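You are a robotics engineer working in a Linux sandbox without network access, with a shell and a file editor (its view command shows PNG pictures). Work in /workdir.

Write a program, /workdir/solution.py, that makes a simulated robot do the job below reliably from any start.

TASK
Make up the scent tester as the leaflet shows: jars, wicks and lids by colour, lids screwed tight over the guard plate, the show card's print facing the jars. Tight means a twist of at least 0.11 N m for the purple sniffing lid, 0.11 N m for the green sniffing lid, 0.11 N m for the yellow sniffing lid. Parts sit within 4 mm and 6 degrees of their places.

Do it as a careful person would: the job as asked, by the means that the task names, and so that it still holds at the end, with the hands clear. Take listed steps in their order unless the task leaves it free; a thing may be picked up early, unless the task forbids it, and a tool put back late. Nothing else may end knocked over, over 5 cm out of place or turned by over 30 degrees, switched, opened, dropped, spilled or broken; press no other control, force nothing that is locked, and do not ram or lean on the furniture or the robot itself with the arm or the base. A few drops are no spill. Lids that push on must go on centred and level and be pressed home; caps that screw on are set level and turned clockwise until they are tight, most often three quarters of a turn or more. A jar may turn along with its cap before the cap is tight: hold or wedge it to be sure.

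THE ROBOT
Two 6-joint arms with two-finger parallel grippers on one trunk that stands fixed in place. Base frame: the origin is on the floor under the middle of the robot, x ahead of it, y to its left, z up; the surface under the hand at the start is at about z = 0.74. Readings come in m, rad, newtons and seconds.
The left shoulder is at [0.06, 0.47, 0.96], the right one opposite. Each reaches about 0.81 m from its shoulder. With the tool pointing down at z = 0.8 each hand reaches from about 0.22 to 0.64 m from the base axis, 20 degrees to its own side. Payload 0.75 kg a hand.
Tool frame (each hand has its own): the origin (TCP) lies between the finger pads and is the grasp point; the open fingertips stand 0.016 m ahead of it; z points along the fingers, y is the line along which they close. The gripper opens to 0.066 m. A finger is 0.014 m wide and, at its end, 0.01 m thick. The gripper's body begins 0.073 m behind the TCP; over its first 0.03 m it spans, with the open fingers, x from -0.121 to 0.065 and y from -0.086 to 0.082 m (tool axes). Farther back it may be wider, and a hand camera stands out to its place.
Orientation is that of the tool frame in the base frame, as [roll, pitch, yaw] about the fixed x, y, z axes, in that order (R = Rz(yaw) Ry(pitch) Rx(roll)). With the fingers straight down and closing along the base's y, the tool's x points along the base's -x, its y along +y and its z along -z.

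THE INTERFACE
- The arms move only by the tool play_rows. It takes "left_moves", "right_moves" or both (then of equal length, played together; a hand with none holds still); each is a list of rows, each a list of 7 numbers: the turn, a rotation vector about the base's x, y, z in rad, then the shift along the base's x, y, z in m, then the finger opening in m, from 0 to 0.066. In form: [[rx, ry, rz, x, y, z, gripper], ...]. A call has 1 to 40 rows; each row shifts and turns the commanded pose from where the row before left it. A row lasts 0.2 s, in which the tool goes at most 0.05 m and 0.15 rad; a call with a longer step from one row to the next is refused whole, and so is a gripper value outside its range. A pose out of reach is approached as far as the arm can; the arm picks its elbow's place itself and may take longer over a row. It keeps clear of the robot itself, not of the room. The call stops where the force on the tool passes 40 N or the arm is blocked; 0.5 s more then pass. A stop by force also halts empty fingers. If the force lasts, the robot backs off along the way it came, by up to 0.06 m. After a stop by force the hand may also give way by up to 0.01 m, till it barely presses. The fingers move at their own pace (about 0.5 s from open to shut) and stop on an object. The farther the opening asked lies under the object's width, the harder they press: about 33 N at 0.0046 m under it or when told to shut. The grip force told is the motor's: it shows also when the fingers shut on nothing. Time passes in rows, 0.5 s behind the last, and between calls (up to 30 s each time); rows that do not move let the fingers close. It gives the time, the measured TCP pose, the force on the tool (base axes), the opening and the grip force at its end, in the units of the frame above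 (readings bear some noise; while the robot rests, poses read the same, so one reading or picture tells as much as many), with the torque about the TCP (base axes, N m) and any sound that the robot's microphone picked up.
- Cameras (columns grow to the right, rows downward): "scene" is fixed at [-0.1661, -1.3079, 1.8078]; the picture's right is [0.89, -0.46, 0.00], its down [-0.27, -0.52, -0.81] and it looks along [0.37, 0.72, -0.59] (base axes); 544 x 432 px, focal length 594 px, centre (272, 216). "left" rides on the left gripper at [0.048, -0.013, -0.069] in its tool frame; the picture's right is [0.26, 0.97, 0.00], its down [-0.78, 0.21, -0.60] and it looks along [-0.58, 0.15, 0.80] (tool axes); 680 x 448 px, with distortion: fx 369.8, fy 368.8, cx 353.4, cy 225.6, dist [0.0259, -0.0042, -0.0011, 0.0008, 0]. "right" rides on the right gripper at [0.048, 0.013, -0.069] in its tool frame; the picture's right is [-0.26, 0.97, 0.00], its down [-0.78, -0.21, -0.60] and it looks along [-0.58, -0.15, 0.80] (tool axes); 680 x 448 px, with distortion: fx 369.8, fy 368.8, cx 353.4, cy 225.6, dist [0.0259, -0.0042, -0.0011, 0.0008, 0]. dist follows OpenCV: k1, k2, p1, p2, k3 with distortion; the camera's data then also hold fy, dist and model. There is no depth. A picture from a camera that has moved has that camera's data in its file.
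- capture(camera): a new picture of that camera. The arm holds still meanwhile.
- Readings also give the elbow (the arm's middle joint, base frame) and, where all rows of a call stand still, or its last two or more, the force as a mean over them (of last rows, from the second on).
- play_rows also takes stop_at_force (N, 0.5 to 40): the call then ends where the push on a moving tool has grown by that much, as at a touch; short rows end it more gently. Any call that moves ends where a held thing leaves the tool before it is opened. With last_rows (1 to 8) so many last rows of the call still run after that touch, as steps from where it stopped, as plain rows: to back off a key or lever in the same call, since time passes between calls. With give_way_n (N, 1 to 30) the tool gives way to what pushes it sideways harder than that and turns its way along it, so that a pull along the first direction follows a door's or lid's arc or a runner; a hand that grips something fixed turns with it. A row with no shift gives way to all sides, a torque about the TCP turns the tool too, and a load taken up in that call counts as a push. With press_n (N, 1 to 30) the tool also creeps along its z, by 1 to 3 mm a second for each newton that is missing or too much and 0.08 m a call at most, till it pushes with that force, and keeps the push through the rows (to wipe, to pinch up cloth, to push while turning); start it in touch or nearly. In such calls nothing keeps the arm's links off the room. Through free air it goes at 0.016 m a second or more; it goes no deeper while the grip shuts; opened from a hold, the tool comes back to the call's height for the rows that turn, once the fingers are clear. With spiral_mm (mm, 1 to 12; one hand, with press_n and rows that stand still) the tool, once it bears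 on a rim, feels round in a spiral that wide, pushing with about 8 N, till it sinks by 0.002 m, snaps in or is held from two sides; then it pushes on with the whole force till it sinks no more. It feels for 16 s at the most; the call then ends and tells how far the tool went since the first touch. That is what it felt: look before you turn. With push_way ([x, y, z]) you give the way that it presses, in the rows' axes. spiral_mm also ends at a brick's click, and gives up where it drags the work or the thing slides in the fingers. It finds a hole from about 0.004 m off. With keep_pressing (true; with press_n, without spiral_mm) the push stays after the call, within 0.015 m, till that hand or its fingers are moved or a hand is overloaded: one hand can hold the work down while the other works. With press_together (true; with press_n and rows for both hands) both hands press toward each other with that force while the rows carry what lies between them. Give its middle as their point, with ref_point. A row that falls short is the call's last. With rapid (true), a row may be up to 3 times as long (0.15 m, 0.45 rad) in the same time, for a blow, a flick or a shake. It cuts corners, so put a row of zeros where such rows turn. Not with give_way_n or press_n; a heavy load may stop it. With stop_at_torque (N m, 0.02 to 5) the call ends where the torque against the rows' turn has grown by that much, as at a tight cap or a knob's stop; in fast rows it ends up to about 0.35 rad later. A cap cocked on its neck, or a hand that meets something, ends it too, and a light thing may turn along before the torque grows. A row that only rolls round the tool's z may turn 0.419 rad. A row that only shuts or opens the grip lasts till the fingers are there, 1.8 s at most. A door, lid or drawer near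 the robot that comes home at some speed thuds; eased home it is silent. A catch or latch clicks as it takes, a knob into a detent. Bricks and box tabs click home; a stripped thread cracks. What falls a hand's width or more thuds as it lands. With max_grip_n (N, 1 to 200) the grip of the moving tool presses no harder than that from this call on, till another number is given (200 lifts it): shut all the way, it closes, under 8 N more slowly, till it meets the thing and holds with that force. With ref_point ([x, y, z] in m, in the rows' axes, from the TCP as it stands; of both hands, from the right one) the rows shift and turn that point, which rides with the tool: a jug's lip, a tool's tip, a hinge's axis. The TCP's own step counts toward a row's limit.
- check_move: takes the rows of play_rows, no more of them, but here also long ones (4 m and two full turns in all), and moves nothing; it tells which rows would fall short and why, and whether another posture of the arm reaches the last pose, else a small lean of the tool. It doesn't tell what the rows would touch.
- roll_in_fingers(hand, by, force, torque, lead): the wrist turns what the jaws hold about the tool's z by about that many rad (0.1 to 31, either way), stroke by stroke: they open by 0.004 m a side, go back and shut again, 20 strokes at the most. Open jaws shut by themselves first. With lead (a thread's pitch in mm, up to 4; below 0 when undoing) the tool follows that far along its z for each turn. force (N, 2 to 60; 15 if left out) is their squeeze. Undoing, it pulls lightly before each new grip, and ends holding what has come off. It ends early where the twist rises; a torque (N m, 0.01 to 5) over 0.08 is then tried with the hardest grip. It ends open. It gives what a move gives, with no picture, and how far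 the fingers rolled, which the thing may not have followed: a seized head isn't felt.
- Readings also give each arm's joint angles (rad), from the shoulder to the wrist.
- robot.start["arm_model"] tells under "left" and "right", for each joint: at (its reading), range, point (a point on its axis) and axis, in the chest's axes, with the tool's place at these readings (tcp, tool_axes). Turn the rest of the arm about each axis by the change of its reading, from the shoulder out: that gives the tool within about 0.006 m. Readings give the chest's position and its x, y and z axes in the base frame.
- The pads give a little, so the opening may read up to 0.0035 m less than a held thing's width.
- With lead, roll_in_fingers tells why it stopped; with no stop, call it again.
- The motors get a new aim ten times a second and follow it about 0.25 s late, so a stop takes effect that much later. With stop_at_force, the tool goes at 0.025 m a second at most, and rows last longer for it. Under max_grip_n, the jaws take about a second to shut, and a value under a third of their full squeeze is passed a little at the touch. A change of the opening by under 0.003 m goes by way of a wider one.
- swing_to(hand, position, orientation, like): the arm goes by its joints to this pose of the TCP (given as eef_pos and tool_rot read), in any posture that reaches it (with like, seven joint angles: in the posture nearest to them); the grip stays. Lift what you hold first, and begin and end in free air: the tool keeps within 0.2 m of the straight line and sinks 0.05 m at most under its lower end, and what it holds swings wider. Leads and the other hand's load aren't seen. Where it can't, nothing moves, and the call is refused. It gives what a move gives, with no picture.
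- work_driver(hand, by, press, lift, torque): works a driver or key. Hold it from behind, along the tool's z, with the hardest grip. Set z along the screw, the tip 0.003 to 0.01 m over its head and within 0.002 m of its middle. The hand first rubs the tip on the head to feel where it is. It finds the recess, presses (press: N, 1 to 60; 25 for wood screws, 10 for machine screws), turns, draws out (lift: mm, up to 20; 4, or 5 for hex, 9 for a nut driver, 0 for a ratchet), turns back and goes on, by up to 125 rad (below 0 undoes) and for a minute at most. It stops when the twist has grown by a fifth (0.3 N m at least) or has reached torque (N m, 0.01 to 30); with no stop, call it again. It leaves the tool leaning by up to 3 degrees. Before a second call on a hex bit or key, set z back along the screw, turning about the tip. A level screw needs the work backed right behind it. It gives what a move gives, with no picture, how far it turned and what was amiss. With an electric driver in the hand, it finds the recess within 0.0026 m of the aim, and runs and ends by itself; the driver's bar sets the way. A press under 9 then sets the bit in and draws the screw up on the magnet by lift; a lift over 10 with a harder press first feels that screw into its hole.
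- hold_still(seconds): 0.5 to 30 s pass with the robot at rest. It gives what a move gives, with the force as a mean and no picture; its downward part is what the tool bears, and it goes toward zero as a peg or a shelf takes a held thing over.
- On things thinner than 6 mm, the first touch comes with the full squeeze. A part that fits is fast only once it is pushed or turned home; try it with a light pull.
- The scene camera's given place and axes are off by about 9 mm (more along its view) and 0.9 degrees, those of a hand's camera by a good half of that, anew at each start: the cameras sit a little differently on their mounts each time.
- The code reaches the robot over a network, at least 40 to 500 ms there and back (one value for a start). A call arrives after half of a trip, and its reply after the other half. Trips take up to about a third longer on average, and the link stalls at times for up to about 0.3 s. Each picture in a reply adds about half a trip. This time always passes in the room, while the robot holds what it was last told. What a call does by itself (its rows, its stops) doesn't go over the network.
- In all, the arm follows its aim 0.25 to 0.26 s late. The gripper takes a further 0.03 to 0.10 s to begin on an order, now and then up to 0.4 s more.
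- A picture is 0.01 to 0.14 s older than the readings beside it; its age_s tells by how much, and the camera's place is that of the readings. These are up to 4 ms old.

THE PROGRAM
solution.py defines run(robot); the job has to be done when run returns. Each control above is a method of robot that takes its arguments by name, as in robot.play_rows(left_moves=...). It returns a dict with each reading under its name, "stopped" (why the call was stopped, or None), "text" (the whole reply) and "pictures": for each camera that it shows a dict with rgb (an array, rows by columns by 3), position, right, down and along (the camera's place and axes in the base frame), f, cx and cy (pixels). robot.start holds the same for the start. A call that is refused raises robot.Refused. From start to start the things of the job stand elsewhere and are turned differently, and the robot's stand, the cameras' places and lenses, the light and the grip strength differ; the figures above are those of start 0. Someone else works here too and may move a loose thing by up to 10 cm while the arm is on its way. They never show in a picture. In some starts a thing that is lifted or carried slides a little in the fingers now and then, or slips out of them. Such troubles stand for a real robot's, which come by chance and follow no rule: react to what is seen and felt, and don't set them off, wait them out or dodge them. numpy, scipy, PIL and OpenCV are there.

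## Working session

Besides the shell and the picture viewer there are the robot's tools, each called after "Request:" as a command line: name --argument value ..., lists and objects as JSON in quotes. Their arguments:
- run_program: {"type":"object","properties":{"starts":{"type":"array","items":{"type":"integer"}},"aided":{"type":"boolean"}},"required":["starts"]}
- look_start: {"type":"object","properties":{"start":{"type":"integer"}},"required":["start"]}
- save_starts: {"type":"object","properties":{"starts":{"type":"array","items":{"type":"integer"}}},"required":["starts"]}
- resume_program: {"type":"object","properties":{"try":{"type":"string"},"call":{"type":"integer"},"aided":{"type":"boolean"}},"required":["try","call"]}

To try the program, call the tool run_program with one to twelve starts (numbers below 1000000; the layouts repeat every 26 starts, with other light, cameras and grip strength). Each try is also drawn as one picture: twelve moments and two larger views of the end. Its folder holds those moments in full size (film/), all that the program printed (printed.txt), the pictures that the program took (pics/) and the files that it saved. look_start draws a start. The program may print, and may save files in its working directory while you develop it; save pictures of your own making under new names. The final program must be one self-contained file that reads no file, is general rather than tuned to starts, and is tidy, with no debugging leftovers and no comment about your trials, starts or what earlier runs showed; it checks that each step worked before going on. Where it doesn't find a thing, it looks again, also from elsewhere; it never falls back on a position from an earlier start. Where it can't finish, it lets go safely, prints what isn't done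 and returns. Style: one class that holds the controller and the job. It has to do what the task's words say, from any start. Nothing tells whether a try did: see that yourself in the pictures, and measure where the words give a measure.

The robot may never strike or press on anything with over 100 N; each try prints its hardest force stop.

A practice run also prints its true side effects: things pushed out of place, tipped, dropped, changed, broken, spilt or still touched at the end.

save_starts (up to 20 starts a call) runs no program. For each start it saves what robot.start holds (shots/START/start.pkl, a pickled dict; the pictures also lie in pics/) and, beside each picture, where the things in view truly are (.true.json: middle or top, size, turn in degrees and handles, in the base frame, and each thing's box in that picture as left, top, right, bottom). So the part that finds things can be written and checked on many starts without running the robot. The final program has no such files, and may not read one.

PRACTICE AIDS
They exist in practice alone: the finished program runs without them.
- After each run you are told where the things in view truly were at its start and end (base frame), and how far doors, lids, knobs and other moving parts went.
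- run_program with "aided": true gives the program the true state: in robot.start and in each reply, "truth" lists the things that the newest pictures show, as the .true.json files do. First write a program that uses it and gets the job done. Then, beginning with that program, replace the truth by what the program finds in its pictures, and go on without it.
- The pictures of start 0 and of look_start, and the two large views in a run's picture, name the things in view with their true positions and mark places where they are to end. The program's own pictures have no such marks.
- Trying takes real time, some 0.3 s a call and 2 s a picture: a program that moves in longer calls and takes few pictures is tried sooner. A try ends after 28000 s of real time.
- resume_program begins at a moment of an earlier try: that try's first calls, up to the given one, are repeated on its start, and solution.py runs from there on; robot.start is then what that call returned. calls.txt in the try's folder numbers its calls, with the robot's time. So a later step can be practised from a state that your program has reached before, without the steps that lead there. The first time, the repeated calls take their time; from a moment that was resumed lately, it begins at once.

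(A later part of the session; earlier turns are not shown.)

```bash
cd /workdir/dev; wc -l src/*; cat src/h_handle*
```

```text
  190 src/a_geom.py
  274 src/b_shapes.py
  102 src/c_pictures.py
  179 src/d_arms.py
  308 src/e_seeing.py
   96 src/f_calib.py
  205 src/g_plan.py
  347 src/h_handle.py
 1701 total

    # ------------------------------------------------------------ handling

    def goal(self, part):
        """Where a part is let go."""
        return self.base.pose @ part.home @ shift(z=part.drop)

    def is_home(self, part):
        """Tells whether a part sits in its place; a lid may still have to be screwed down."""
        if part.seat is None:
            return False
        errors = difference(part.seat, part.home @ part.shape.alike)
        error = errors[abs(errors[:, 2]).argmin()]
        askew = norm(error[:2] if part.shape.symmetry == ROUND else error[:3])
        height = error[5] - np.clip(error[5], 0, part.drop if part.kind == "lid" else 0)
        return norm(error[3:5]) < 3.5 * MM and abs(height) < 3 * MM and (askew < 5.5 * DEG or part.kind == "wick")

    def take_hold(self, hand, thing, grip, width):
        arm = self.arms[hand]
        arm.held, arm.grip, arm.gripped = thing, grip, min(arm.opening, width - MM)
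        thing.seat, thing.missed_at, thing.misses, thing.turned, thing.tight = None, None, 0, 0.0, False

    def grasp(self, hand, thing, grasp):
        """Goes to a thing, measuring it on the way, and shuts the fingers on it."""
        arm, table = self.arms[hand], thing.grasps
        pinch, planned = (0, 0, PINCH), thing.pose
        spread = OTHER_EYE if self.holder_of(thing) else IN_HOLDER if thing.kind == "card" else NEAR
        arm.width = OPEN
        self.travel(hand, backed_off(thing.pose @ table.pick[grasp]))
        for distance in (0.022, 0.0):
            view = self.look(hand)
            self.sight(thing, view, spread)
            self.watch(view)
            if norm(difference(thing.pose, planned) * (1, 1, 1, 15, 15, 15)) > 0.15:
                raise RuntimeError(f"the {thing.name} has moved")
            arm.width = table.opening[grasp]
            goal = backed_off(thing.pose @ table.pick[grasp], distance)
            self.slide(hand, backed_off(goal, MM))
            self.settle(hand, goal, pinch, 1.2 * MM, 2 * MM + distance / 10, 3)
        self.fingers(hand, 0.0)
        if not -4.5 * MM < arm.opening - table.width[grasp] < 4 * MM or arm.opening < 0.5 * MM:
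            raise RuntimeError(f"the fingers did not shut on the {thing.name}")
        self.take_hold(hand, thing, inv(table.held[grasp]), table.width[grasp])

    def lift(self, hand):
        """Lifts what the hand has taken hold of, and sees how it hangs."""
        self.slide(hand, shift(z=0.06 if self.arms[hand].held.kind == "card" else 0.035) @ self.tool(hand))
        if self.droop(hand) > 0.02:
            self.travel(hand, shift(z=self.droop(hand) - 0.01) @ self.tool(hand))
        self.measure_held(hand, [self.look(hand)])

    def pick(self, hand, thing, grasp):
        self.park(OTHER[hand])
        self.grasp(hand, thing, grasp)
        self.lift(hand)

    def release(self, hand):
        """Lets go and draws back."""
        arm = self.arms[hand]
        self.relax(hand)
        arm.held = None
        self.fingers(hand, min(arm.opening + (0.009 if 0.005 < arm.opening < 0.012 else 0.016), OPEN))
        self.withdraw(hand)

    def withdraw(self, hand):
        """Draws the hand back, by a way that the other hand leaves free, and opens it."""
        tool, other = self.tool(hand), cKDTree(self.hand_cloud(OTHER[hand]))
        ways = [backed_off(tool, np.array([[0.008], [0.018], [0.033], [BACK_OFF]]), rise) for rise in (1, 0.4, 0)]
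        way = max(ways, key=lambda way: min(other.query(apply(way, hand_points(OPEN)[:, :3]))[0].min(), 0.03))
        self.follow(hand, self.joints_for(hand, way), 0.012)
        self.fingers(hand, OPEN)

    def set_down(self, hand, place=None):
        """Stands the held thing on the table, at the given place or else at a free one."""
        arm, thing, hold = self.arms[hand], self.arms[hand].held, self.present_hold(hand)
        places, cramped = self.free_places(thing)
        order = np.argsort(cramped + self.strain(hand, places[:, None] @ hold.tools[0]).min(1))
        for place in ([] if place is None else [place]) + list(places[order[:40]]):
            costs = self.holding_costs(thing, place, hold)[0]
            if np.isfinite(costs.min()):
                break
        else:
            raise RuntimeError(f"there is no room to set the {thing.name} down")
        place = place @ thing.shape.alike[costs.argmin()]
        self.park(OTHER[hand])
        self.travel(hand, shift(z=0.03) @ place @ inv(arm.grip))
        view = self.look(hand)
        self.watch(view)
        self.measure_held(hand, [view])
        home = place @ inv(arm.grip)
        self.settle(hand, shift(z=1.5 * HOVER) @ home, arm.grip[:3, 3], 2 * MM)
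        self.slide(hand, shift(z=-0.003) @ home, pace=0.005, free=False)
        self.release(hand)
        thing.pose = footing(thing.pose, TABLE)
        self.sight(thing, self.look(hand))

    def hand_over(self, hand, plan):
        """Passes the held thing to the other hand, which first has a look at it."""
        thing, taker = self.arms[hand].held, OTHER[hand]
        self.park(taker)
        self.travel(hand, plan.stop @ inv(self.arms[hand].grip))
        self.travel(taker, self.plan_onlooker(taker, thing))
        views = [self.look(hand), self.look(taker)]
        self.measure_held(hand, views)
        self.sight(thing, views[1], OTHER_EYE)
        if self.shared_room(thing, self.tool(hand), thing.pose @ thing.grasps.pick[plan.taker]) < 0.006:
            raise RuntimeError(f"the {thing.name} hangs so that the hands would meet")
        self.grasp(taker, thing, plan.taker)
        self.release(hand)
        self.park(hand)
        self.measure_held(taker, [self.look(taker)])

    def line_up(self, hand, spin, hover):
        """Holds the thing over its place, measuring both anew till they agree. Gives the tool's pose at home.

        The holding hand sees the card edge-on, so the other one looks on, while the card is well clear of the slot."""
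        arm, thing = self.arms[hand], self.arms[hand].held
        for _ in range(4):
            view, grip = self.look(hand), arm.grip
            self.sight(self.base, view)
            if thing.kind != "card":
                self.measure_held(hand, [view])
            elif hover > HOVER:
                self.measure_held(hand, [view, self.second_view(OTHER[hand])])
            else:
                self.sight(thing, view, ACROSS_FINGERS)
            if norm(difference(arm.grip, grip)[:3]) > 8 * DEG:
                raise RuntimeError(f"the {thing.name} has swung in the fingers")
            home = self.goal(thing) @ spin @ inv(arm.grip)
            above = shift(z=thing.guide + hover) @ home
            error = self.error(hand, above, arm.grip[:3, 3])
            if norm(error[3:]) > 0.025:
                self.slide(hand, above)
            precision = 1.5 if hover > HOVER else 1.0 if thing.kind in ("jar", "wick") else 0.65
            self.settle(hand, above, arm.grip[:3, 3], precision * MM, tries=5)
            if norm(error[3:5]) < hover / 4 and abs(error[5]) < 0.7 * hover and norm(error[:3]) < 1.5 * DEG:
                break
        return home

    def height_over(self, hand, home):
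        return -self.error(hand, home, self.arms[hand].grip[:3, 3])[5]

    def jiggle(self, hand, home):
        """Circles the foot of a held thing that bears on a rim, while its aim goes a little deeper and toward home."""
        arm = self.arms[hand]
        x, y, _ = 1.5 * self.error(hand, home, arm.grip[:3, 3])[3:].clip(-2 * MM, 2 * MM)
        slope = self.slopes(hand, arm.joints, arm.grip[:3, 3]) / LEEWAY[:, None]
        change = np.linalg.solve(slope.T @ slope + np.diag(JOINT_STRIDE ** -2.0), slope.T @ ((0, 0, 0, x, y, -1.3 * MM) / LEEWAY))
        share = np.linspace(0, 1, 21)[1:, None]
        swings = np.sin(2 * np.pi * (share * (2.5, 0, 0, 0, 2.5, 1.5) + (0, 0, 0, 0, 0.25, 0))) * JIGGLE
        self.play(hand, arm.aim + np.minimum(2 * share, 1) * change + np.sqrt(np.sin(np.pi * share).clip(0)) * swings, rest=1)

    def sink(self, hand, home, height, limit):
        """Lowers the held thing gently toward a height over home; tells whether it gets under limit."""
        self.slide(hand, shift(z=height) @ home, pace=0.005, free=False)
        for _ in range(3):
            if self.height_over(hand, home) > limit:
                self.jiggle(hand, home)
        return self.height_over(hand, home) <= limit

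    def lower(self, hand, home):
        """Sinks the held thing into its place, and starts a lid on its thread; tells whether it got there."""
        thing = self.arms[hand].held
        entries = {"lid": [(3.5, 2.2)], "card": [(3.5, 2.2), (8, 5)]}.get(thing.kind, [(6, 3.3), (10, 6)])
        if not all(self.sink(hand, home, thing.guide - depth * MM, thing.guide - least * MM) for depth, least in entries):
            return False
        if thing.kind == "lid":
            self.sink(hand, home, -MM, 3 * MM)
            turns = about(self.goal(thing)[:3, 3], turn("z", np.linspace(0, -0.5, 5)[1:]))
            self.follow(hand, self.joints_for(hand, shift(z=-2 * MM) @ turns @ home), free=False)
            thing.turned = 0.5
            return True
        return (self.sink(hand, home, -2 * MM, 4 * MM)
                and (self.height_over(hand, home) < 2 * MM or self.sink(hand, home, -6 * MM, 2.5 * MM)))

    def fit_in(self, hand):
        """Sets the held part in its place, lets go and checks that it sits there."""
        arm, thing = self.arms[hand], self.arms[hand].held
        spin = thing.shape.alike[self.placing_costs(thing, self.present_hold(hand)).argmin()]
        self.park(OTHER[hand])
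        self.travel(hand, shift(z=thing.guide + 2.5 * HOVER + self.droop(hand)) @ self.goal(thing) @ spin @ inv(arm.grip))
        if thing.kind == "card":
            self.travel(OTHER[hand], self.plan_onlooker(OTHER[hand], thing, self.droop(hand)))
            self.line_up(hand, spin, 2.5 * HOVER)
        thing.misses += 1
        home = self.line_up(hand, spin, HOVER)
        if not self.lower(hand, home):
            self.slide(hand, shift(z=thing.guide + HOVER - self.height_over(hand, home)) @ self.tool(hand))
            raise RuntimeError(f"the {thing.name} won't go into its place")
        self.release(hand)
        thing.seat = thing.home @ shift(z=thing.drop if thing.kind == "lid" else 0) @ spin
        self.check_seat(OTHER[hand] if thing.kind == "card" else hand, thing)

    def check_seat(self, hand, part, spread=RELEASED):
        """Makes sure that a part sits in its place. Of a lid, the height is measured as well."""
        self.put(self.base, self.base.pose)
        view, seat = self.look(hand), part.seat
        self.sight(self.base, view, OTHER_EYE if part.kind == "card" else NEAR)
        if part.kind == "lid" or self.fit(part, [view], part.pose, SEATED).share < 0.75:
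            self.sight(part, view, spread)
        if not self.is_home(part):
            raise RuntimeError(f"the {part.name} doesn't sit right")
        if part.kind != "lid":
            self.put(part, self.base.pose @ seat)

    # ------------------------------------------------------------ screwing

    def wrist_torque(self, hand):
        """The torque against a clockwise turn, as the last joint's motor feels it."""
        return -np.dot(self.reply[hand + "_moment"], self.tool(hand)[:3, 2])

    def along_thread(self, lid, stroke, way):
        """The tool poses of a stroke as the lid sinks (way 1) or rises (way -1) on its thread."""
        turned = np.clip(lid.turned + way * 0.1 * np.arange(len(stroke)), 0, 4 * np.pi)
        x, y, z = self.goal(lid)[:3, 3]
        return shift(x, y, z - turned / (2 * np.pi) * THREAD_PITCH * MM) @ stroke[::way]

    def grip_lid(self, hand, lid, tool, force):
        arm = self.arms[hand]
        arm.width = 0.056
        if norm(self.error(hand, tool)[3:]) > 0.008:
            self.slide(hand, backed_off(tool, MM))
        self.settle(hand, tool, (0, 0, PINCH), 1.0 * MM, 1.5 * MM)
        self.fingers(hand, 0.0, force)
        if abs(arm.opening - lid.grasps.width[0]) > 3 * MM:
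            raise RuntimeError(f"the fingers did not shut on the {lid.name}")

    def wind_back(self, hand, tools):
        """Lets go of a lid and goes back through the tool poses that have turned it."""
        self.relax(hand)
        self.fingers(hand, 0.056)
        if len(tools):
            self.follow(hand, self.joints_for(hand, shift(z=2 * MM) @ tools[::-1]))

    def screw(self, lid):
        """Turns a lid clockwise, stroke by stroke, till two fresh holds in a row meet the twist of a tight lid."""
        hand, stroke = self.plan_stroke(lid)
        firm = 0
        self.park(OTHER[hand])
        self.travel(hand, backed_off(shift(*lid.pose[:3, 3]) @ stroke[0], 0.03))
        while firm < 2 and lid.turned < 4 * 2 * np.pi:
            self.check_seat(hand, lid, ON_THREAD)
            tools = self.along_thread(lid, stroke, 1)
            self.grip_lid(hand, lid, tools[0], LID_GRIP + np.clip(2 * (lid.turned - 4.5 * np.pi), 0, 12))
            done, met = 0, False
            while done < len(tools) - 1 and not met:
                part = tools[done + 1:done + (2 if firm and done < 6 else 4 if lid.turned > 3.5 * np.pi else 10)]
                self.follow(hand, self.joints_for(hand, shift(z=-MM) @ part), free=False)
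                done, lid.turned, met = done + len(part), lid.turned + 0.1 * len(part), self.wrist_torque(hand) > TIGHT
            firm = firm + 1 if met else 0
            self.wind_back(hand, tools[:done if firm < 2 else 0])
        self.withdraw(hand)
        self.check_seat(hand, lid, ON_THREAD)
        lid.tight = firm == 2 and lid.seat[2, 3] < (THREAD_END + 2.5) * MM
        if not lid.tight:
            self.unscrew(lid)
            raise RuntimeError(f"the {lid.name} has not run down tight on its thread")

    def unscrew(self, lid):
        """Turns a lid back off its thread and lifts it, so that it can be set on anew."""
        hand, stroke = self.plan_stroke(lid)
        lid.turned = min(lid.turned, 4.5 * np.pi)
        self.park(OTHER[hand])
        self.travel(hand, backed_off(shift(*lid.pose[:3, 3]) @ stroke[-1], 0.03))
        while True:
            self.sight(self.base, self.look(hand))
            tools = self.along_thread(lid, stroke, -1)
            self.grip_lid(hand, lid, tools[0], FULL_GRIP)
            self.follow(hand, self.joints_for(hand, shift(z=2 * MM) @ tools[1:]), free=False)
            lid.turned -= 0.1 * (len(tools) - 1)
            if lid.turned < -0.5:
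                break
            self.wind_back(hand, tools[:-1])
        self.take_hold(hand, lid, inv(tools[-1]) @ self.goal(lid), lid.grasps.width[0])
        self.lift(hand)

    # ------------------------------------------------------------ the job

    def is_done(self, part):
        return self.is_home(part) and (part.tight or part.kind != "lid")

    def advance(self, part):
        """Takes the next step toward a part's being done."""
        if self.unsurveyed or self.base.pose is None or part.pose is None:
            self.survey()
            if part.pose is None or self.base.pose is None:
                raise RuntimeError(f"the {(part if part.pose is None else self.base).name} is nowhere to be seen")
        elif self.is_home(part):
            self.screw(part)
        elif part.turned and part.seat is not None and norm((part.seat - part.home)[:2, 3]) < 6 * MM:
            self.unscrew(part)
        else:
            plan = self.plan(part)
            if not self.holder_of(part):
                self.pick(plan.hand, part, plan.grasp)
            elif plan.stop is None:
                self.fit_in(plan.hand)
            elif plan.taker is None:
                self.set_down(plan.hand, plan.stop)
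            else:
                self.hand_over(plan.hand, plan)

    def recover(self):
        """After a hitch: notes what has left the fingers, and gets the hands clear of the things."""
        for hand, arm in self.arms.items():
            if self.has_lost_hold(hand):
                arm.held.missed_at, arm.held.pose = arm.held.pose[:2, 3], None
                arm.held, self.unsurveyed = None, True
            if arm.held and self.tool(hand)[2, 3] < 0.95:
                self.slide(hand, shift(z=0.03) @ self.tool(hand))
            elif not arm.held and self.tool(hand)[2, 3] < 0.95:
                self.release(hand)
            elif not arm.held and arm.width < OPEN:
                self.fingers(hand, OPEN)

    def persist(self, step, finished, patience):
        """Repeats a step till finished says so, recovering from so many hitches at most; tells whether it came to that."""
        for _ in range(3 * patience):
            if finished() or patience == 0:
                break
            try:
                if self.shaken:
                    self.shaken = False
                    self.recover()
                step()
            except (RuntimeError, self.robot.Refused) as hitch:
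                print(f"Hitch: {hitch}.")
                patience, self.shaken = patience - 1, True
        return finished()

    def retire(self, hand):
        if self.arms[hand].held:
            self.set_down(hand)
        self.park(hand)

    def run(self):
        ready = self.persist(self.calibrate, lambda: self.calibrated, 3)
        for part in self.parts:
            ready = ready and self.persist(partial(self.advance, part), partial(self.is_done, part), 10)
        for hand in HANDS:
            self.persist(partial(self.retire, hand), partial(self.is_parked, hand), 3)
        undone = [part.name for part in self.parts if not self.is_done(part)]
        print("Not done: " + ", ".join(undone) + "." if undone else "The scent tester is made up.")


def run(robot):
    ScentTester(robot).run()
```

```bash
cd /workdir/dev; cat src/a_geom.py src/b_shapes.py
```

```text
"""Makes up the scent tester: jars, wicks, guard plate, lids and show card.

Both arms first calibrate themselves on the tester base. Every part is then found, picked,
measured in the fingers, set in its place and checked by the two hand cameras.
Lengths are in metres, angles in radians, poses are 4 x 4 matrices in the base frame.
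"""
from functools import lru_cache, partial
from itertools import product
from types import SimpleNamespace as Record

import cv2
import numpy as np
from scipy.ndimage import gaussian_filter1d
from scipy.spatial import ConvexHull, cKDTree
from scipy.spatial.transform import Rotation

MM = 0.001
DEG = np.pi / 180
TABLE = 0.74
HANDS = ("left", "right")
OTHER = {"left": "right", "right": "left"}
OPEN = 0.066
BACK_OFF = 0.05     # the straight way of the tool to a thing and from it
HOVER = 0.008       # how far over its place a thing is lined up
DETOUR = 2.0        # the cost of a change of grasp on a thing's way
BLIND = 5.0         # the cost of a grasp that hides the base from the hand's camera
FULL_GRIP = 200     # N; no limit
LID_GRIP = 15       # N; the fingers slip on a tight lid well before its thread is harmed
TIGHT = 0.3         # N m at the wrist: the 0.11 that is asked, the wrist's own friction and a margin
UP = np.array([0.0, 0.0, 1.0])
inv = np.linalg.inv
norm = np.linalg.norm


# ---------------------------------------------------------------- poses

def shift(x=0.0, y=0.0, z=0.0):
    """Translation; like turn, it takes arrays and then gives a stack of poses."""
    xyz = np.stack(np.broadcast_arrays(x, y, z), -1)
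    pose = np.tile(np.eye(4), xyz.shape[:-1] + (1, 1))
    pose[..., :3, 3] = xyz
    return pose


def turn(axis, angle):
    i, j = {"x": (1, 2), "y": (2, 0), "z": (0, 1)}[axis]
    pose = np.tile(np.eye(4), np.shape(angle) + (1, 1))
    pose[..., i, i] = pose[..., j, j] = np.cos(angle)
    pose[..., j, i] = np.sin(angle)
    pose[..., i, j] = -np.sin(angle)
    return pose


def motion(step):
    """Pose from a rotation vector and a translation."""
    pose = shift(*np.moveaxis(step[..., 3:], -1, 0))
    pose[..., :3, :3] = Rotation.from_rotvec(step[..., :3].reshape(-1, 3)).as_matrix().reshape(*step.shape[:-1], 3, 3)
    return pose


def as_step(pose):
    vector = Rotation.from_matrix(pose[..., :3, :3].reshape(-1, 3, 3)).as_rotvec().reshape(*pose.shape[:-2], 3)
    return np.concatenate([vector, pose[..., :3, 3]], -1)


def difference(goal, pose):
    """Turn and shift, in base axes, that lead from pose to goal."""
    step = as_step(goal @ inv(pose))
    step[..., 3:] = goal[..., :3, 3] - pose[..., :3, 3]
    return step


def stepped(pose, step):
    """The pose that a turn and shift, in base axes, lead to."""
    result = motion(step) @ pose
    result[..., :3, 3] = pose[..., :3, 3] + step[..., 3:]
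    return result


def apply(pose, points):
    return np.asarray(points) @ np.swapaxes(pose[..., :3, :3], -1, -2) + pose[..., None, :3, 3]


def heading(pose):
    return np.arctan2(-pose[0, 1], pose[1, 1])


def footing(pose, height=None):
    """The upright frame at a pose's origin, or at another height."""
    return shift(*pose[:2, 3], pose[2, 3] if height is None else height) @ turn("z", heading(pose))


def about(point, pose):
    """A motion that is carried out about a point, in base axes."""
    return shift(*point) @ pose @ shift(*-np.asarray(point))


def grid(*axes):
    return [a.ravel() for a in np.meshgrid(*axes, indexing="ij")]


def pointing_down(azimuth, tilt):
    """Tool orientation with the camera looking along azimuth and the fingers tilted that way."""
    return turn("z", azimuth) @ turn("y", np.pi - np.asarray(tilt))


def backed_off(tool, distance=BACK_OFF, rise=1.0):
    """The tool drawn back from its work, along its fingers and upward."""
    way = rise * UP - tool[..., :3, 2]
    return shift(*np.moveaxis(distance * way / norm(way, axis=-1, keepdims=True), -1, 0)) @ tool


# ---------------------------------------------------------------- the arms

SIDE = {"left": 1.0, "right": -1.0}
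UPPER_ARM, ELBOW_BEND = np.hypot(0.3, 0.06), np.arctan2(0.06, 0.3)
FOREARM, HAND_LENGTH = 0.3, 0.1997
JOINT_LOW = np.array([-2.1, -1.66, ELBOW_BEND + 0.32, -2.1, 0.19, -2.96])
JOINT_HIGH = np.array([2.1, 1.2, 2.76, 2.1, 2.16, 2.96])
JOINT_EASE = np.array([1.2, 1.5, 3, 5, 5.5, 5.5]) * 1e-3  # smaller moves need less lead
JOINT_STILL = np.array([1.2, 4, 3, 2, 1.5, 4]) * 1e-3     # moves too small to be worth making
JOINT_STRIDE = np.array([8, 4, 8, 12, 15, 20]) * 1e-3     # the size of an easy correction
JIGGLE = np.array([8, 0, 0, 0, 13, 20]) * 1e-3            # swings that circle the tool by about 2 mm
LEEWAY = np.array([10, 10, 5, 0.3, 0.3, 1]) * 1e-3        # errors of the tool that weigh alike
BIAS_LIMIT = np.array([0.02] * 3 + [0.008] * 3)           # how far a command may be trimmed
CALIBRATION_SPREAD = np.array([0.01] * 3 + [0.005] * 3 + [0.04] * 6 + [0.02] * 3 + [0.007] * 3)
SIGHTING_NOISE = np.array([0.002] * 3 + [0.0003] * 3)


def shoulder(hand):
    return shift(0.06, 0.47 * SIDE[hand], 0.96)


def parking(hand):
    return shift(0.25, 0.42 * SIDE[hand], 1.02) @ pointing_down(0, 0)


def forward(hand, joints):
    """Tool pose relative to the shoulder."""
    q, s = np.moveaxis(joints, -1, 0), -SIDE[hand]
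    return (turn("z", s * q[0]) @ turn("y", q[1] + ELBOW_BEND) @ shift(z=UPPER_ARM)
            @ turn("y", q[2] - ELBOW_BEND) @ shift(z=FOREARM) @ turn("z", s * q[3])
            @ turn("y", q[4]) @ turn("z", s * q[5]) @ shift(z=HAND_LENGTH))


def inverse(hand, pose):
    """Joints for a tool pose relative to the shoulder; out of reach, the elbow comes out straight."""
    s = -SIDE[hand]
    x, y, z = np.moveaxis(pose[..., :3, 3] - HAND_LENGTH * pose[..., :3, 2], -1, 0)
    cosine = (x * x + y * y + z * z - UPPER_ARM ** 2 - FOREARM ** 2) / (2 * UPPER_ARM * FOREARM)
    elbow, waist = np.arccos(np.clip(cosine, -1, 1)), np.arctan2(y, x)
    lean = np.arctan2(np.hypot(x, y), z) - np.arctan2(FOREARM * np.sin(elbow), UPPER_ARM + FOREARM * np.cos(elbow))
    wrist = turn("y", -lean - elbow) @ turn("z", -waist) @ pose
    return np.stack([s * waist, lean - ELBOW_BEND, elbow + ELBOW_BEND,
                     s * np.arctan2(wrist[..., 1, 2], wrist[..., 0, 2]), np.arccos(np.clip(wrist[..., 2, 2], -1, 1)),
                     s * np.arctan2(wrist[..., 2, 1], -wrist[..., 2, 0])], -1)


def lags(joints):
    """How far the joints rest from their aims: by a sag, and by friction's play either way of it."""
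    _, lean, elbow, _, wrist, _ = joints
    load = UPPER_ARM * np.sin(lean + ELBOW_BEND) + FOREARM * np.sin(lean + elbow) + 0.06 * np.sin(lean + elbow + wrist)
    return np.array([[0.5, 61.5 * load - 5, 6.5, -0.5, 1.5, 0.5], [3, 32.5 * load + 5, 5, 2.5, 4.5, 5]]) * 1e-3


def aimed(mount, orientation, target, distance):
    """Tool pose in which the camera sees a target at a distance, just clear of the fingertips."""
    sight = mount @ turn("x", 0.2) @ shift(z=distance)
    return shift(*target) @ shift(*np.moveaxis(-(orientation @ sight)[..., :3, 3], -1, 0)) @ orientation


def joint_margin(joints):
    return np.minimum(joints - JOINT_LOW, JOINT_HIGH - joints).min(-1)


def azimuth_from(hand, point):
    return np.arctan2(*(point - shoulder(hand)[:3, 3])[1::-1])


def read_tool(reply, hand):
    pose = shift(*reply[hand + "_eef_pos"])
    pose[:3, :3] = Rotation.from_euler("xyz", reply[hand + "_tool_rot"]).as_matrix()
    return pose


def read_camera(picture):
    pose = shift(*picture["position"])
    axes = np.array([picture["right"], picture["down"], picture["along"]]).T
    pose[:3, :3] = Rotation.from_matrix(axes).as_matrix()
    return pose


# ---------------------------------------------------------------- shapes (sizes in mm, origin under the middle)

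COLOURS = ("purple", "green", "yellow")
POCKET_X = dict(zip(COLOURS, (-66, 0, 66)))
POCKET_Y, POCKET_FLOOR, BASE_TOP = -10, 11.7, 28
SLOT_Y, SLOT_FLOOR = 58, 12
JAR_SHOULDER, JAR_TOP, JAR_BORE = 43, 60.8, 11.4
RIM = POCKET_FLOOR + JAR_TOP
THREAD_START, THREAD_END, THREAD_PITCH = 66.7, 61, 2.8
CARD_IN_HOLDER = 6
ROUND = 24      # the symmetry that stands for a round thing


def ring(half_x, half_y, z, corner=0.0, middle=(0, 0)):
    """Counter-clockwise corners of a rounded rectangle."""
    arc = np.linspace(0, np.pi / 2, 8 if corner > 5 else 3 if corner else 1)
    points = [(middle[0] + sx * (half_x - corner) + corner * np.cos(a + k * np.pi / 2),
               middle[1] + sy * (half_y - corner) + corner * np.sin(a + k * np.pi / 2), z)
              for k, (sx, sy) in enumerate([(1, 1), (-1, 1), (-1, -1), (1, -1)]) for a in arc]
    return np.array(points) * MM


def block(half_x, half_y, low, high, corner=0.0, bevel=0.0, place=np.eye(4)):
    """An upright rounded box or cylinder, with its corners and bounding planes."""
    inner = max(corner - bevel, 0.0)
    corners = apply(place, np.vstack([ring(half_x, half_y, z, corner) for z in (low + bevel, high - bevel)]
                                     + [ring(half_x - bevel, half_y - bevel, z, inner) for z in (low, high)]))
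    corners = np.unique(corners.round(7), axis=0)
    hull = ConvexHull(corners)
    return Record(corners=corners, hull=hull, planes=np.unique(hull.equations.round(5), axis=0), corner=corner * MM,
                  frame=inv(place @ shift(z=(low + high) / 2 * MM)), half=np.array([half_x, half_y, (high - low) / 2]) * MM)


def edge(start, end, inward, front, back, colour, piece=0):
    """Samples of an edge that shows to an eye before the plane front and behind the plane back.

    Its colour, or else the brighter side, lies inward."""
    length = norm(end - start)
    count = int(length / 0.003) + 1 if length > 0.0015 else 0
    return [(start + (end - start) * (k + 0.5) / count, (end - start) / length, inward, front, back, colour, piece)
            for k in range(count)]


def outline(pieces, colour):
    samples = []
    for index, piece in enumerate(pieces):
        hull = piece.hull
        for face, (corners, neighbours) in enumerate(zip(hull.simplices, hull.neighbors)):
            for k, other in enumerate(neighbours):
                front, back = hull.equations[[face, other], :3]
                if front @ back < 0.9999:
                    samples += edge(*hull.points[np.delete(corners, k)], -front - back, front, back, colour, index)
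    return samples


def border(points, colour, inside=True, slopes=(-9, 9), piece=0):
    """Edges of a level ring; each shows while the eye lies outward of it by a slope within slopes."""
    samples = []
    for start, end in zip(points, np.roll(points, -1, 0)):
        outward = np.cross(end - start, UP) / max(norm(end - start), 1e-9)
        samples += edge(start, end, -outward if inside else outward,
                        outward - slopes[0] * UP, outward - slopes[1] * UP, colour, piece)
    return samples


def probes(colour, weight, xs, ys, zs):
    """Points that should (weight above 0) or should not show a colour."""
    return colour, weight, np.stack(grid(xs, ys, zs), -1) * MM


def filling(pieces, colour):
    """Probes just under the surface of a plainly coloured thing."""
    points = []
    for piece in pieces:
        half, corner = piece.half / MM - 2, max(piece.corner / MM - 2, 0)
        points += [apply(inv(piece.frame), ring(*half[:2], z, corner)[::4 if corner > 5 else 1]) for z in (-half[2], 0, half[2])]
    return [(colour, 1.0, np.vstack(points))]


def shape(pieces, edges=(), fill=(), symmetry=1, cell=8, face=None):
    """symmetry: how many turns about z look alike; cell: the step of a coarse search; face: the printed side."""
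    names = ("point", "tangent", "inward", "front", "back", "colour", "piece")
    edges = Record(**{name: np.array(column) for name, column in zip(names, zip(*edges))})
    corners = np.vstack([piece.corners for piece in pieces])
    return Record(pieces=pieces, edges=edges, fill=fill, symmetry=symmetry, cell=cell * MM, face=face, corners=corners,
                  alike=turn("z", np.arange(symmetry) * 2 * np.pi / symmetry))


def base_shape():
    rim = ring(99, 65, BASE_TOP)
    edges = border(rim, "pale", slopes=(-9, 0)) + border(ring(98.5, 64.5, BASE_TOP), "bright", slopes=(0.3, 9))
    edges += border(ring(82, 3.05, BASE_TOP, middle=(0, SLOT_Y)), "bright", False, (0.9, 9))
    edges += border(ring(81, 2, 26.4, middle=(0, SLOT_Y)), "bright", False, (-9, 0.3))
    fill = [probes("pale", 1.5, (-90, -33, 33, 90), (-35, 5, 45), [BASE_TOP]),
            probes("pale", -0.4, (-70, 0, 70), (-95, 95), [14]), probes("pale", -0.4, (-125, 125), (-40, 0, 40), [14])]
    for colour, x in POCKET_X.items():
        middle = (x, POCKET_Y)
        edges += border(ring(27, 9, BASE_TOP, middle=(x, -53)), colour)
        edges += border(ring(22.5, 22.5, BASE_TOP, middle=middle), "bright", False, (1.2, 9))
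        edges += border(ring(20.6, 20.6, 25.8, middle=middle), "bright", False, (0.05, 0.6))
        edges += border(ring(20.6, 20.6, 25.8, middle=middle), "bright", False, (-9, -0.25))
        edges += border(ring(20.6, 20.6, POCKET_FLOOR, middle=middle), "bright", True, (-2, -0.25))
        fill.append(probes(colour, 1.0, (x - 21, x - 7, x + 7, x + 21), (-57, -49), [BASE_TOP]))
    return shape([block(99, 65, 0, BASE_TOP)], edges, fill)


def jar_shape(colour):
    pieces = [block(20, 20, 0, JAR_SHOULDER, 1.6, 0.5), block(14.7, 14.7, JAR_SHOULDER, JAR_TOP, 14.7, 0.3)]
    bore = border(ring(JAR_BORE, JAR_BORE, JAR_TOP, JAR_BORE), "plain", False, piece=1)
    return shape(pieces, outline(pieces, colour) + bore, filling(pieces, colour), 4, 7)


def round_shape(colour, radius, height, bevel):
    pieces = [block(radius, radius, 0, height, radius, bevel)]
    return shape(pieces, outline(pieces, colour), filling(pieces, colour), ROUND, 4)


def plate_shape():
    edges = border(ring(95, 24.5, 14), "plain")
    for x in POCKET_X.values():
        edges += border(ring(16, 16, 14, 16, (x, 0)), "plain", False)
    fill = [probes("grey", 1.0, (-89, -42, -24, 24, 42, 89), (-18, 0, 18), [14]),
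            probes("grey", -0.5, (-70, -62, -4, 4, 62, 70), (-4, 4), [14]),
            probes("grey", -0.3, (-80, -40, 0, 40, 80), (-32, 32), [14]), probes("grey", -0.2, (-103, 103), (-12, 12), [14])]
    return shape([block(95, 24.5, 0, 14)], edges, fill, 2)


def card_shape():
    """The print faces -y; the back is blank and the rim is white."""
    ahead = np.array([0, -1.0, 0])
    front = np.array([(-80, -1.5, 110), (-80, -1.5, 0), (80, -1.5, 0), (80, -1.5, 110), (-80, -1.5, 110)]) * MM
    back = front - 3 * MM * ahead
    edges = edge(*front[3:], -ahead, UP, ahead, "bright") + edge(*back[3:], ahead, UP, -UP, "bright")
    for corners, normal, colour in ((front, ahead, "teal"), (back[:4], -ahead, "blank")):
        for start, end in zip(corners, corners[1:]):
            edges += edge(start, end, np.cross(ahead, end - start), normal, -normal, colour)
    fill = [probes("teal", 1.0, (-75, -40, 0, 40, 75), [0], (25, 50, 105)),
            probes("teal", -0.3, (-87, 87), [0], (30, 65, 100)), probes("teal", -0.3, (-60, 0, 60), [0], (10, 117))]
    return shape([block(80, 1.5, 0, 110)], edges, fill, face=ahead)


def leaflet_shape():
    """A board that leans back, toward +y, from its foot."""
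    lean = turn("x", -30 * DEG)
    along = (-205, -195, -180, -100, 0, 100, 180, 195, 205)
    colour, weight, face = probes("pale", 1.0, along, [0], (8, 16, 26))
    fill = [(colour, weight, apply(lean, face)), probes("table", 1.0, along, (-6, -14), [0]),
            probes("table", 0.3, (-218, 218), (-6, 3), [0])]
    pieces = [block(210, 1.5, 0, 305, place=lean)]
    return shape(pieces, outline(pieces, "plain"), fill)


def neighbour_shape():
    """The room that the next work place takes up, toward +y: its goods and its own leaflet."""
    return shape([block(300, 200, 0, 65, place=shift(y=0.2)),
                  block(1.5, 200, 0, 305, place=shift(0.18, 0.25) @ turn("y", 30 * DEG))])


# Cuts through a finger: z, half width, inner and outer face beyond half the opening.
FINGER = [(17, 6, 0.3, 2.7), (-41, 22, 5, 24), (-47, 28, 5, 24.5), (-52, 30, 6, 25), (-72, 24, 7, 25)]
# Boxes of the gripper's body as x, y and z ranges: rail, camera, spare camera, its stalk, wrist.
BODY = [(-38, 30, -78, 78, -108, -72), (28, 65, -26, 26, -96, -68), (-121, -76, -33, 33, -138, -94),
        (-76, -25, -20, 20, -138, -112), (-34, 30, -36, 36, -225, -108)]


def finger_corners(opening):
    cuts = [[np.array([(sx * width, side * (opening / 2 / MM + y), z) for sx in (-1, 1) for y in faces]) * MM
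             for z, width, *faces in FINGER] for side in (-1, 1)]
    return [np.vstack(pair) for finger in cuts for pair in zip(finger, finger[1:])]


def body_corners():
    return [np.stack(grid(box[0:2], box[2:4], box[4:6]), -1) * MM for box in BODY]


@lru_cache(maxsize=None)
def hand_points(opening):
    """Points all over the hand, each with the room that it needs beyond its own place."""
    cuts = [[np.interp(-z, [-cut[0] for cut in FINGER], column) for column in zip(*FINGER)]
            for z in (17, 8, -3, -15, -28, -41, -52, -70)]
    points = [(sx * width, side * (opening / 2 / MM + y), z, max(0, -z / 20))
              for z, width, *faces in cuts for y in faces for sx in (-1, 0, 1) for side in (-1, 1)]
    for box in BODY:
        axes = [np.linspace(low, high, int((high - low) / 26) + 2) for low, high in zip(box[::2], box[1::2])]
        points += list(zip(*grid(*axes, [6])))
    return np.array(points) * MM


def clearance(points, pose, pieces):
    """Distance of points from a thing, below 0 inside it."""
    distance = np.inf
    for piece in pieces:
        local = abs(apply(piece.frame @ inv(pose), points)) - piece.half
        flat = local[..., :2] + piece.corner
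        side = norm(np.maximum(flat, 0), axis=-1) + np.minimum(flat.max(-1), 0) - piece.corner
        outside = np.hypot(np.maximum(side, 0), np.maximum(local[..., 2], 0))
        distance = np.minimum(distance, outside + np.minimum(np.maximum(side, local[..., 2]), 0))
    return distance


def pierces(eye, points, piece, limit, margin):
    """Which rays from the eye, followed up to limit times the way to their points, pass within a margin of a piece."""
    start = piece.planes[:, :3] @ eye + piece.planes[:, 3] - margin
    closing = (eye - points) @ piece.planes[:, :3].T
    cut = start / np.where(abs(closing) < 1e-9, 1e-9, closing)
    enter = np.where(closing > -1e-9, cut, 0).max(1)
    return np.maximum(enter, 0) < np.where(closing <= -1e-9, cut, limit).min(1, initial=limit)


# ---------------------------------------------------------------- the things and the ways to hold them

PINCH = 11 * MM     # how far ahead of the TCP the pads bear
TILTS = np.arange(-30, 53, 7.5) * DEG


def grasps(form, xs, y, z, azimuths, width, opening, cost=0.0, skews=(0,), easy_skew=5, easy_x=60):
    """Tool poses, in a thing's frame, that pinch it at a place.

    Grasps of one family are the same but for the thing's symmetry, or for a skew of the fingers
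    that the thing gives in to when it is lifted."""
    copy, x, azimuth, tilt, skew = grid(range(form.symmetry), xs, azimuths, TILTS, skews)
    lift = 3 * abs(np.sin(tilt)) + (opening / 2 - 4) * abs(np.sin(skew * DEG)) * (z < 12)
    place = shift(z=lift * MM) @ form.alike[copy] @ shift(x * MM, y * MM, z * MM) @ turn("z", azimuth * DEG)
    hand = pointing_down(0, tilt) @ shift(z=-PINCH)
    room = clearance(apply(place @ hand, np.vstack(body_corners()) * (1, 0, 1)), np.eye(4), form.pieces).min(1)
    return dict(pick=place @ turn("x", skew * DEG) @ hand, held=place @ hand,
                family=np.c_[x, 0 * x + y, 0 * x + z, azimuth, tilt], square=skew == 0,
                cost=np.where(room > 3 * MM, cost + (tilt / 0.55) ** 2 + (x / easy_x) ** 2 + (skew / easy_skew) ** 2, np.inf),
                width=np.full(len(x), width * MM), opening=np.full(len(x), opening * MM))


def make_things():
    """All things by name; the parts stand in the order of the leaflet."""
    things = {}

    def add(name, colour, form, holds=(), home=(0, 0, 0), meets=0, let_go=None, rests=(np.eye(4),)):
        """home: where a part ends on the base; meets, let_go: its height as it first touches there, and as it is let go.

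        rests: the ways in which it may lie on the table."""
        sets = [grasps(form, *hold) for hold in holds]
        table = Record(**{key: np.concatenate([one[key] for one in sets]) for key in sets[0]}) if sets else None
        if sets:
            table.family = np.unique(table.family, axis=0, return_inverse=True)[1].ravel()
            squares = np.flatnonzero(table.square)
            table.members = squares[np.argsort(table.family[squares], kind="stable")].reshape(-1, form.symmetry)
        let_go = let_go or home[2]
        things[name] = Record(name=name, kind=name.split()[-1], colour=colour, shape=form, grasps=table, rests=rests,
                              home=shift(*np.array(home) * MM), drop=(let_go - home[2]) * MM, guide=(meets - let_go) * MM,
                              pose=None, seat=None, missed_at=None, misses=0, turned=0.0, tight=False)

    def toppled(radius, height):
        return np.eye(4), shift(z=radius * MM) @ turn("y", np.pi / 2) @ shift(z=-height / 2 * MM)
    add("base", "pale", base_shape())
    add("leaflet", "pale", leaflet_shape())
    add("holder", "wood", shape([block(90, 30, 0, 6), block(86, 9, 6, 24)]))
    for hand in HANDS:
        add(hand + " neighbour", "any", neighbour_shape())
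    for colour, x in POCKET_X.items():
        add(colour + " jar", colour, jar_shape(colour), [([0], 0, 29, [0], 40, 54), ([0], 0, 52, range(0, 90, 15), 29.4, 46, 2.5)],
            (x, POCKET_Y, POCKET_FLOOR), BASE_TOP, rests=toppled(20, JAR_TOP))
    for colour, x in POCKET_X.items():
        add(colour + " wick", colour, round_shape(colour, 9.5, 42.4, 1), [([0], 0, 37, [0], 19, 36)],
            (x, POCKET_Y, 27.2), RIM, RIM - 27, toppled(9.5, 42.4))
    add("plate", "grey", plate_shape(),
        [(range(-45, 46, 15), 0, 9.5, [0], 49, 64), ((-66, 0, 66), 20.2, 9, (0, 180), 8.5, 19, 1.0, range(-30, 31, 5), 25)],
        (0, POCKET_Y, 45), RIM - 9.6)
    for colour, x in POCKET_X.items():
        add(colour + " lid", colour, round_shape(colour, 19.3, 15.8, 0.3), [([0], 0, 9.5, [0], 39, 54)],
            (x, POCKET_Y, THREAD_END), RIM + 1, THREAD_START)
    add("card", "teal", card_shape(), [(range(-66, 67, 11), 0, 91, (0, 180), 3, 24, 0.0, range(-12, 13, 3), 5, 28)],
        (0, SLOT_Y, SLOT_FLOOR), BASE_TOP, rests=[shift(z=CARD_IN_HOLDER * MM)])
    return things
```

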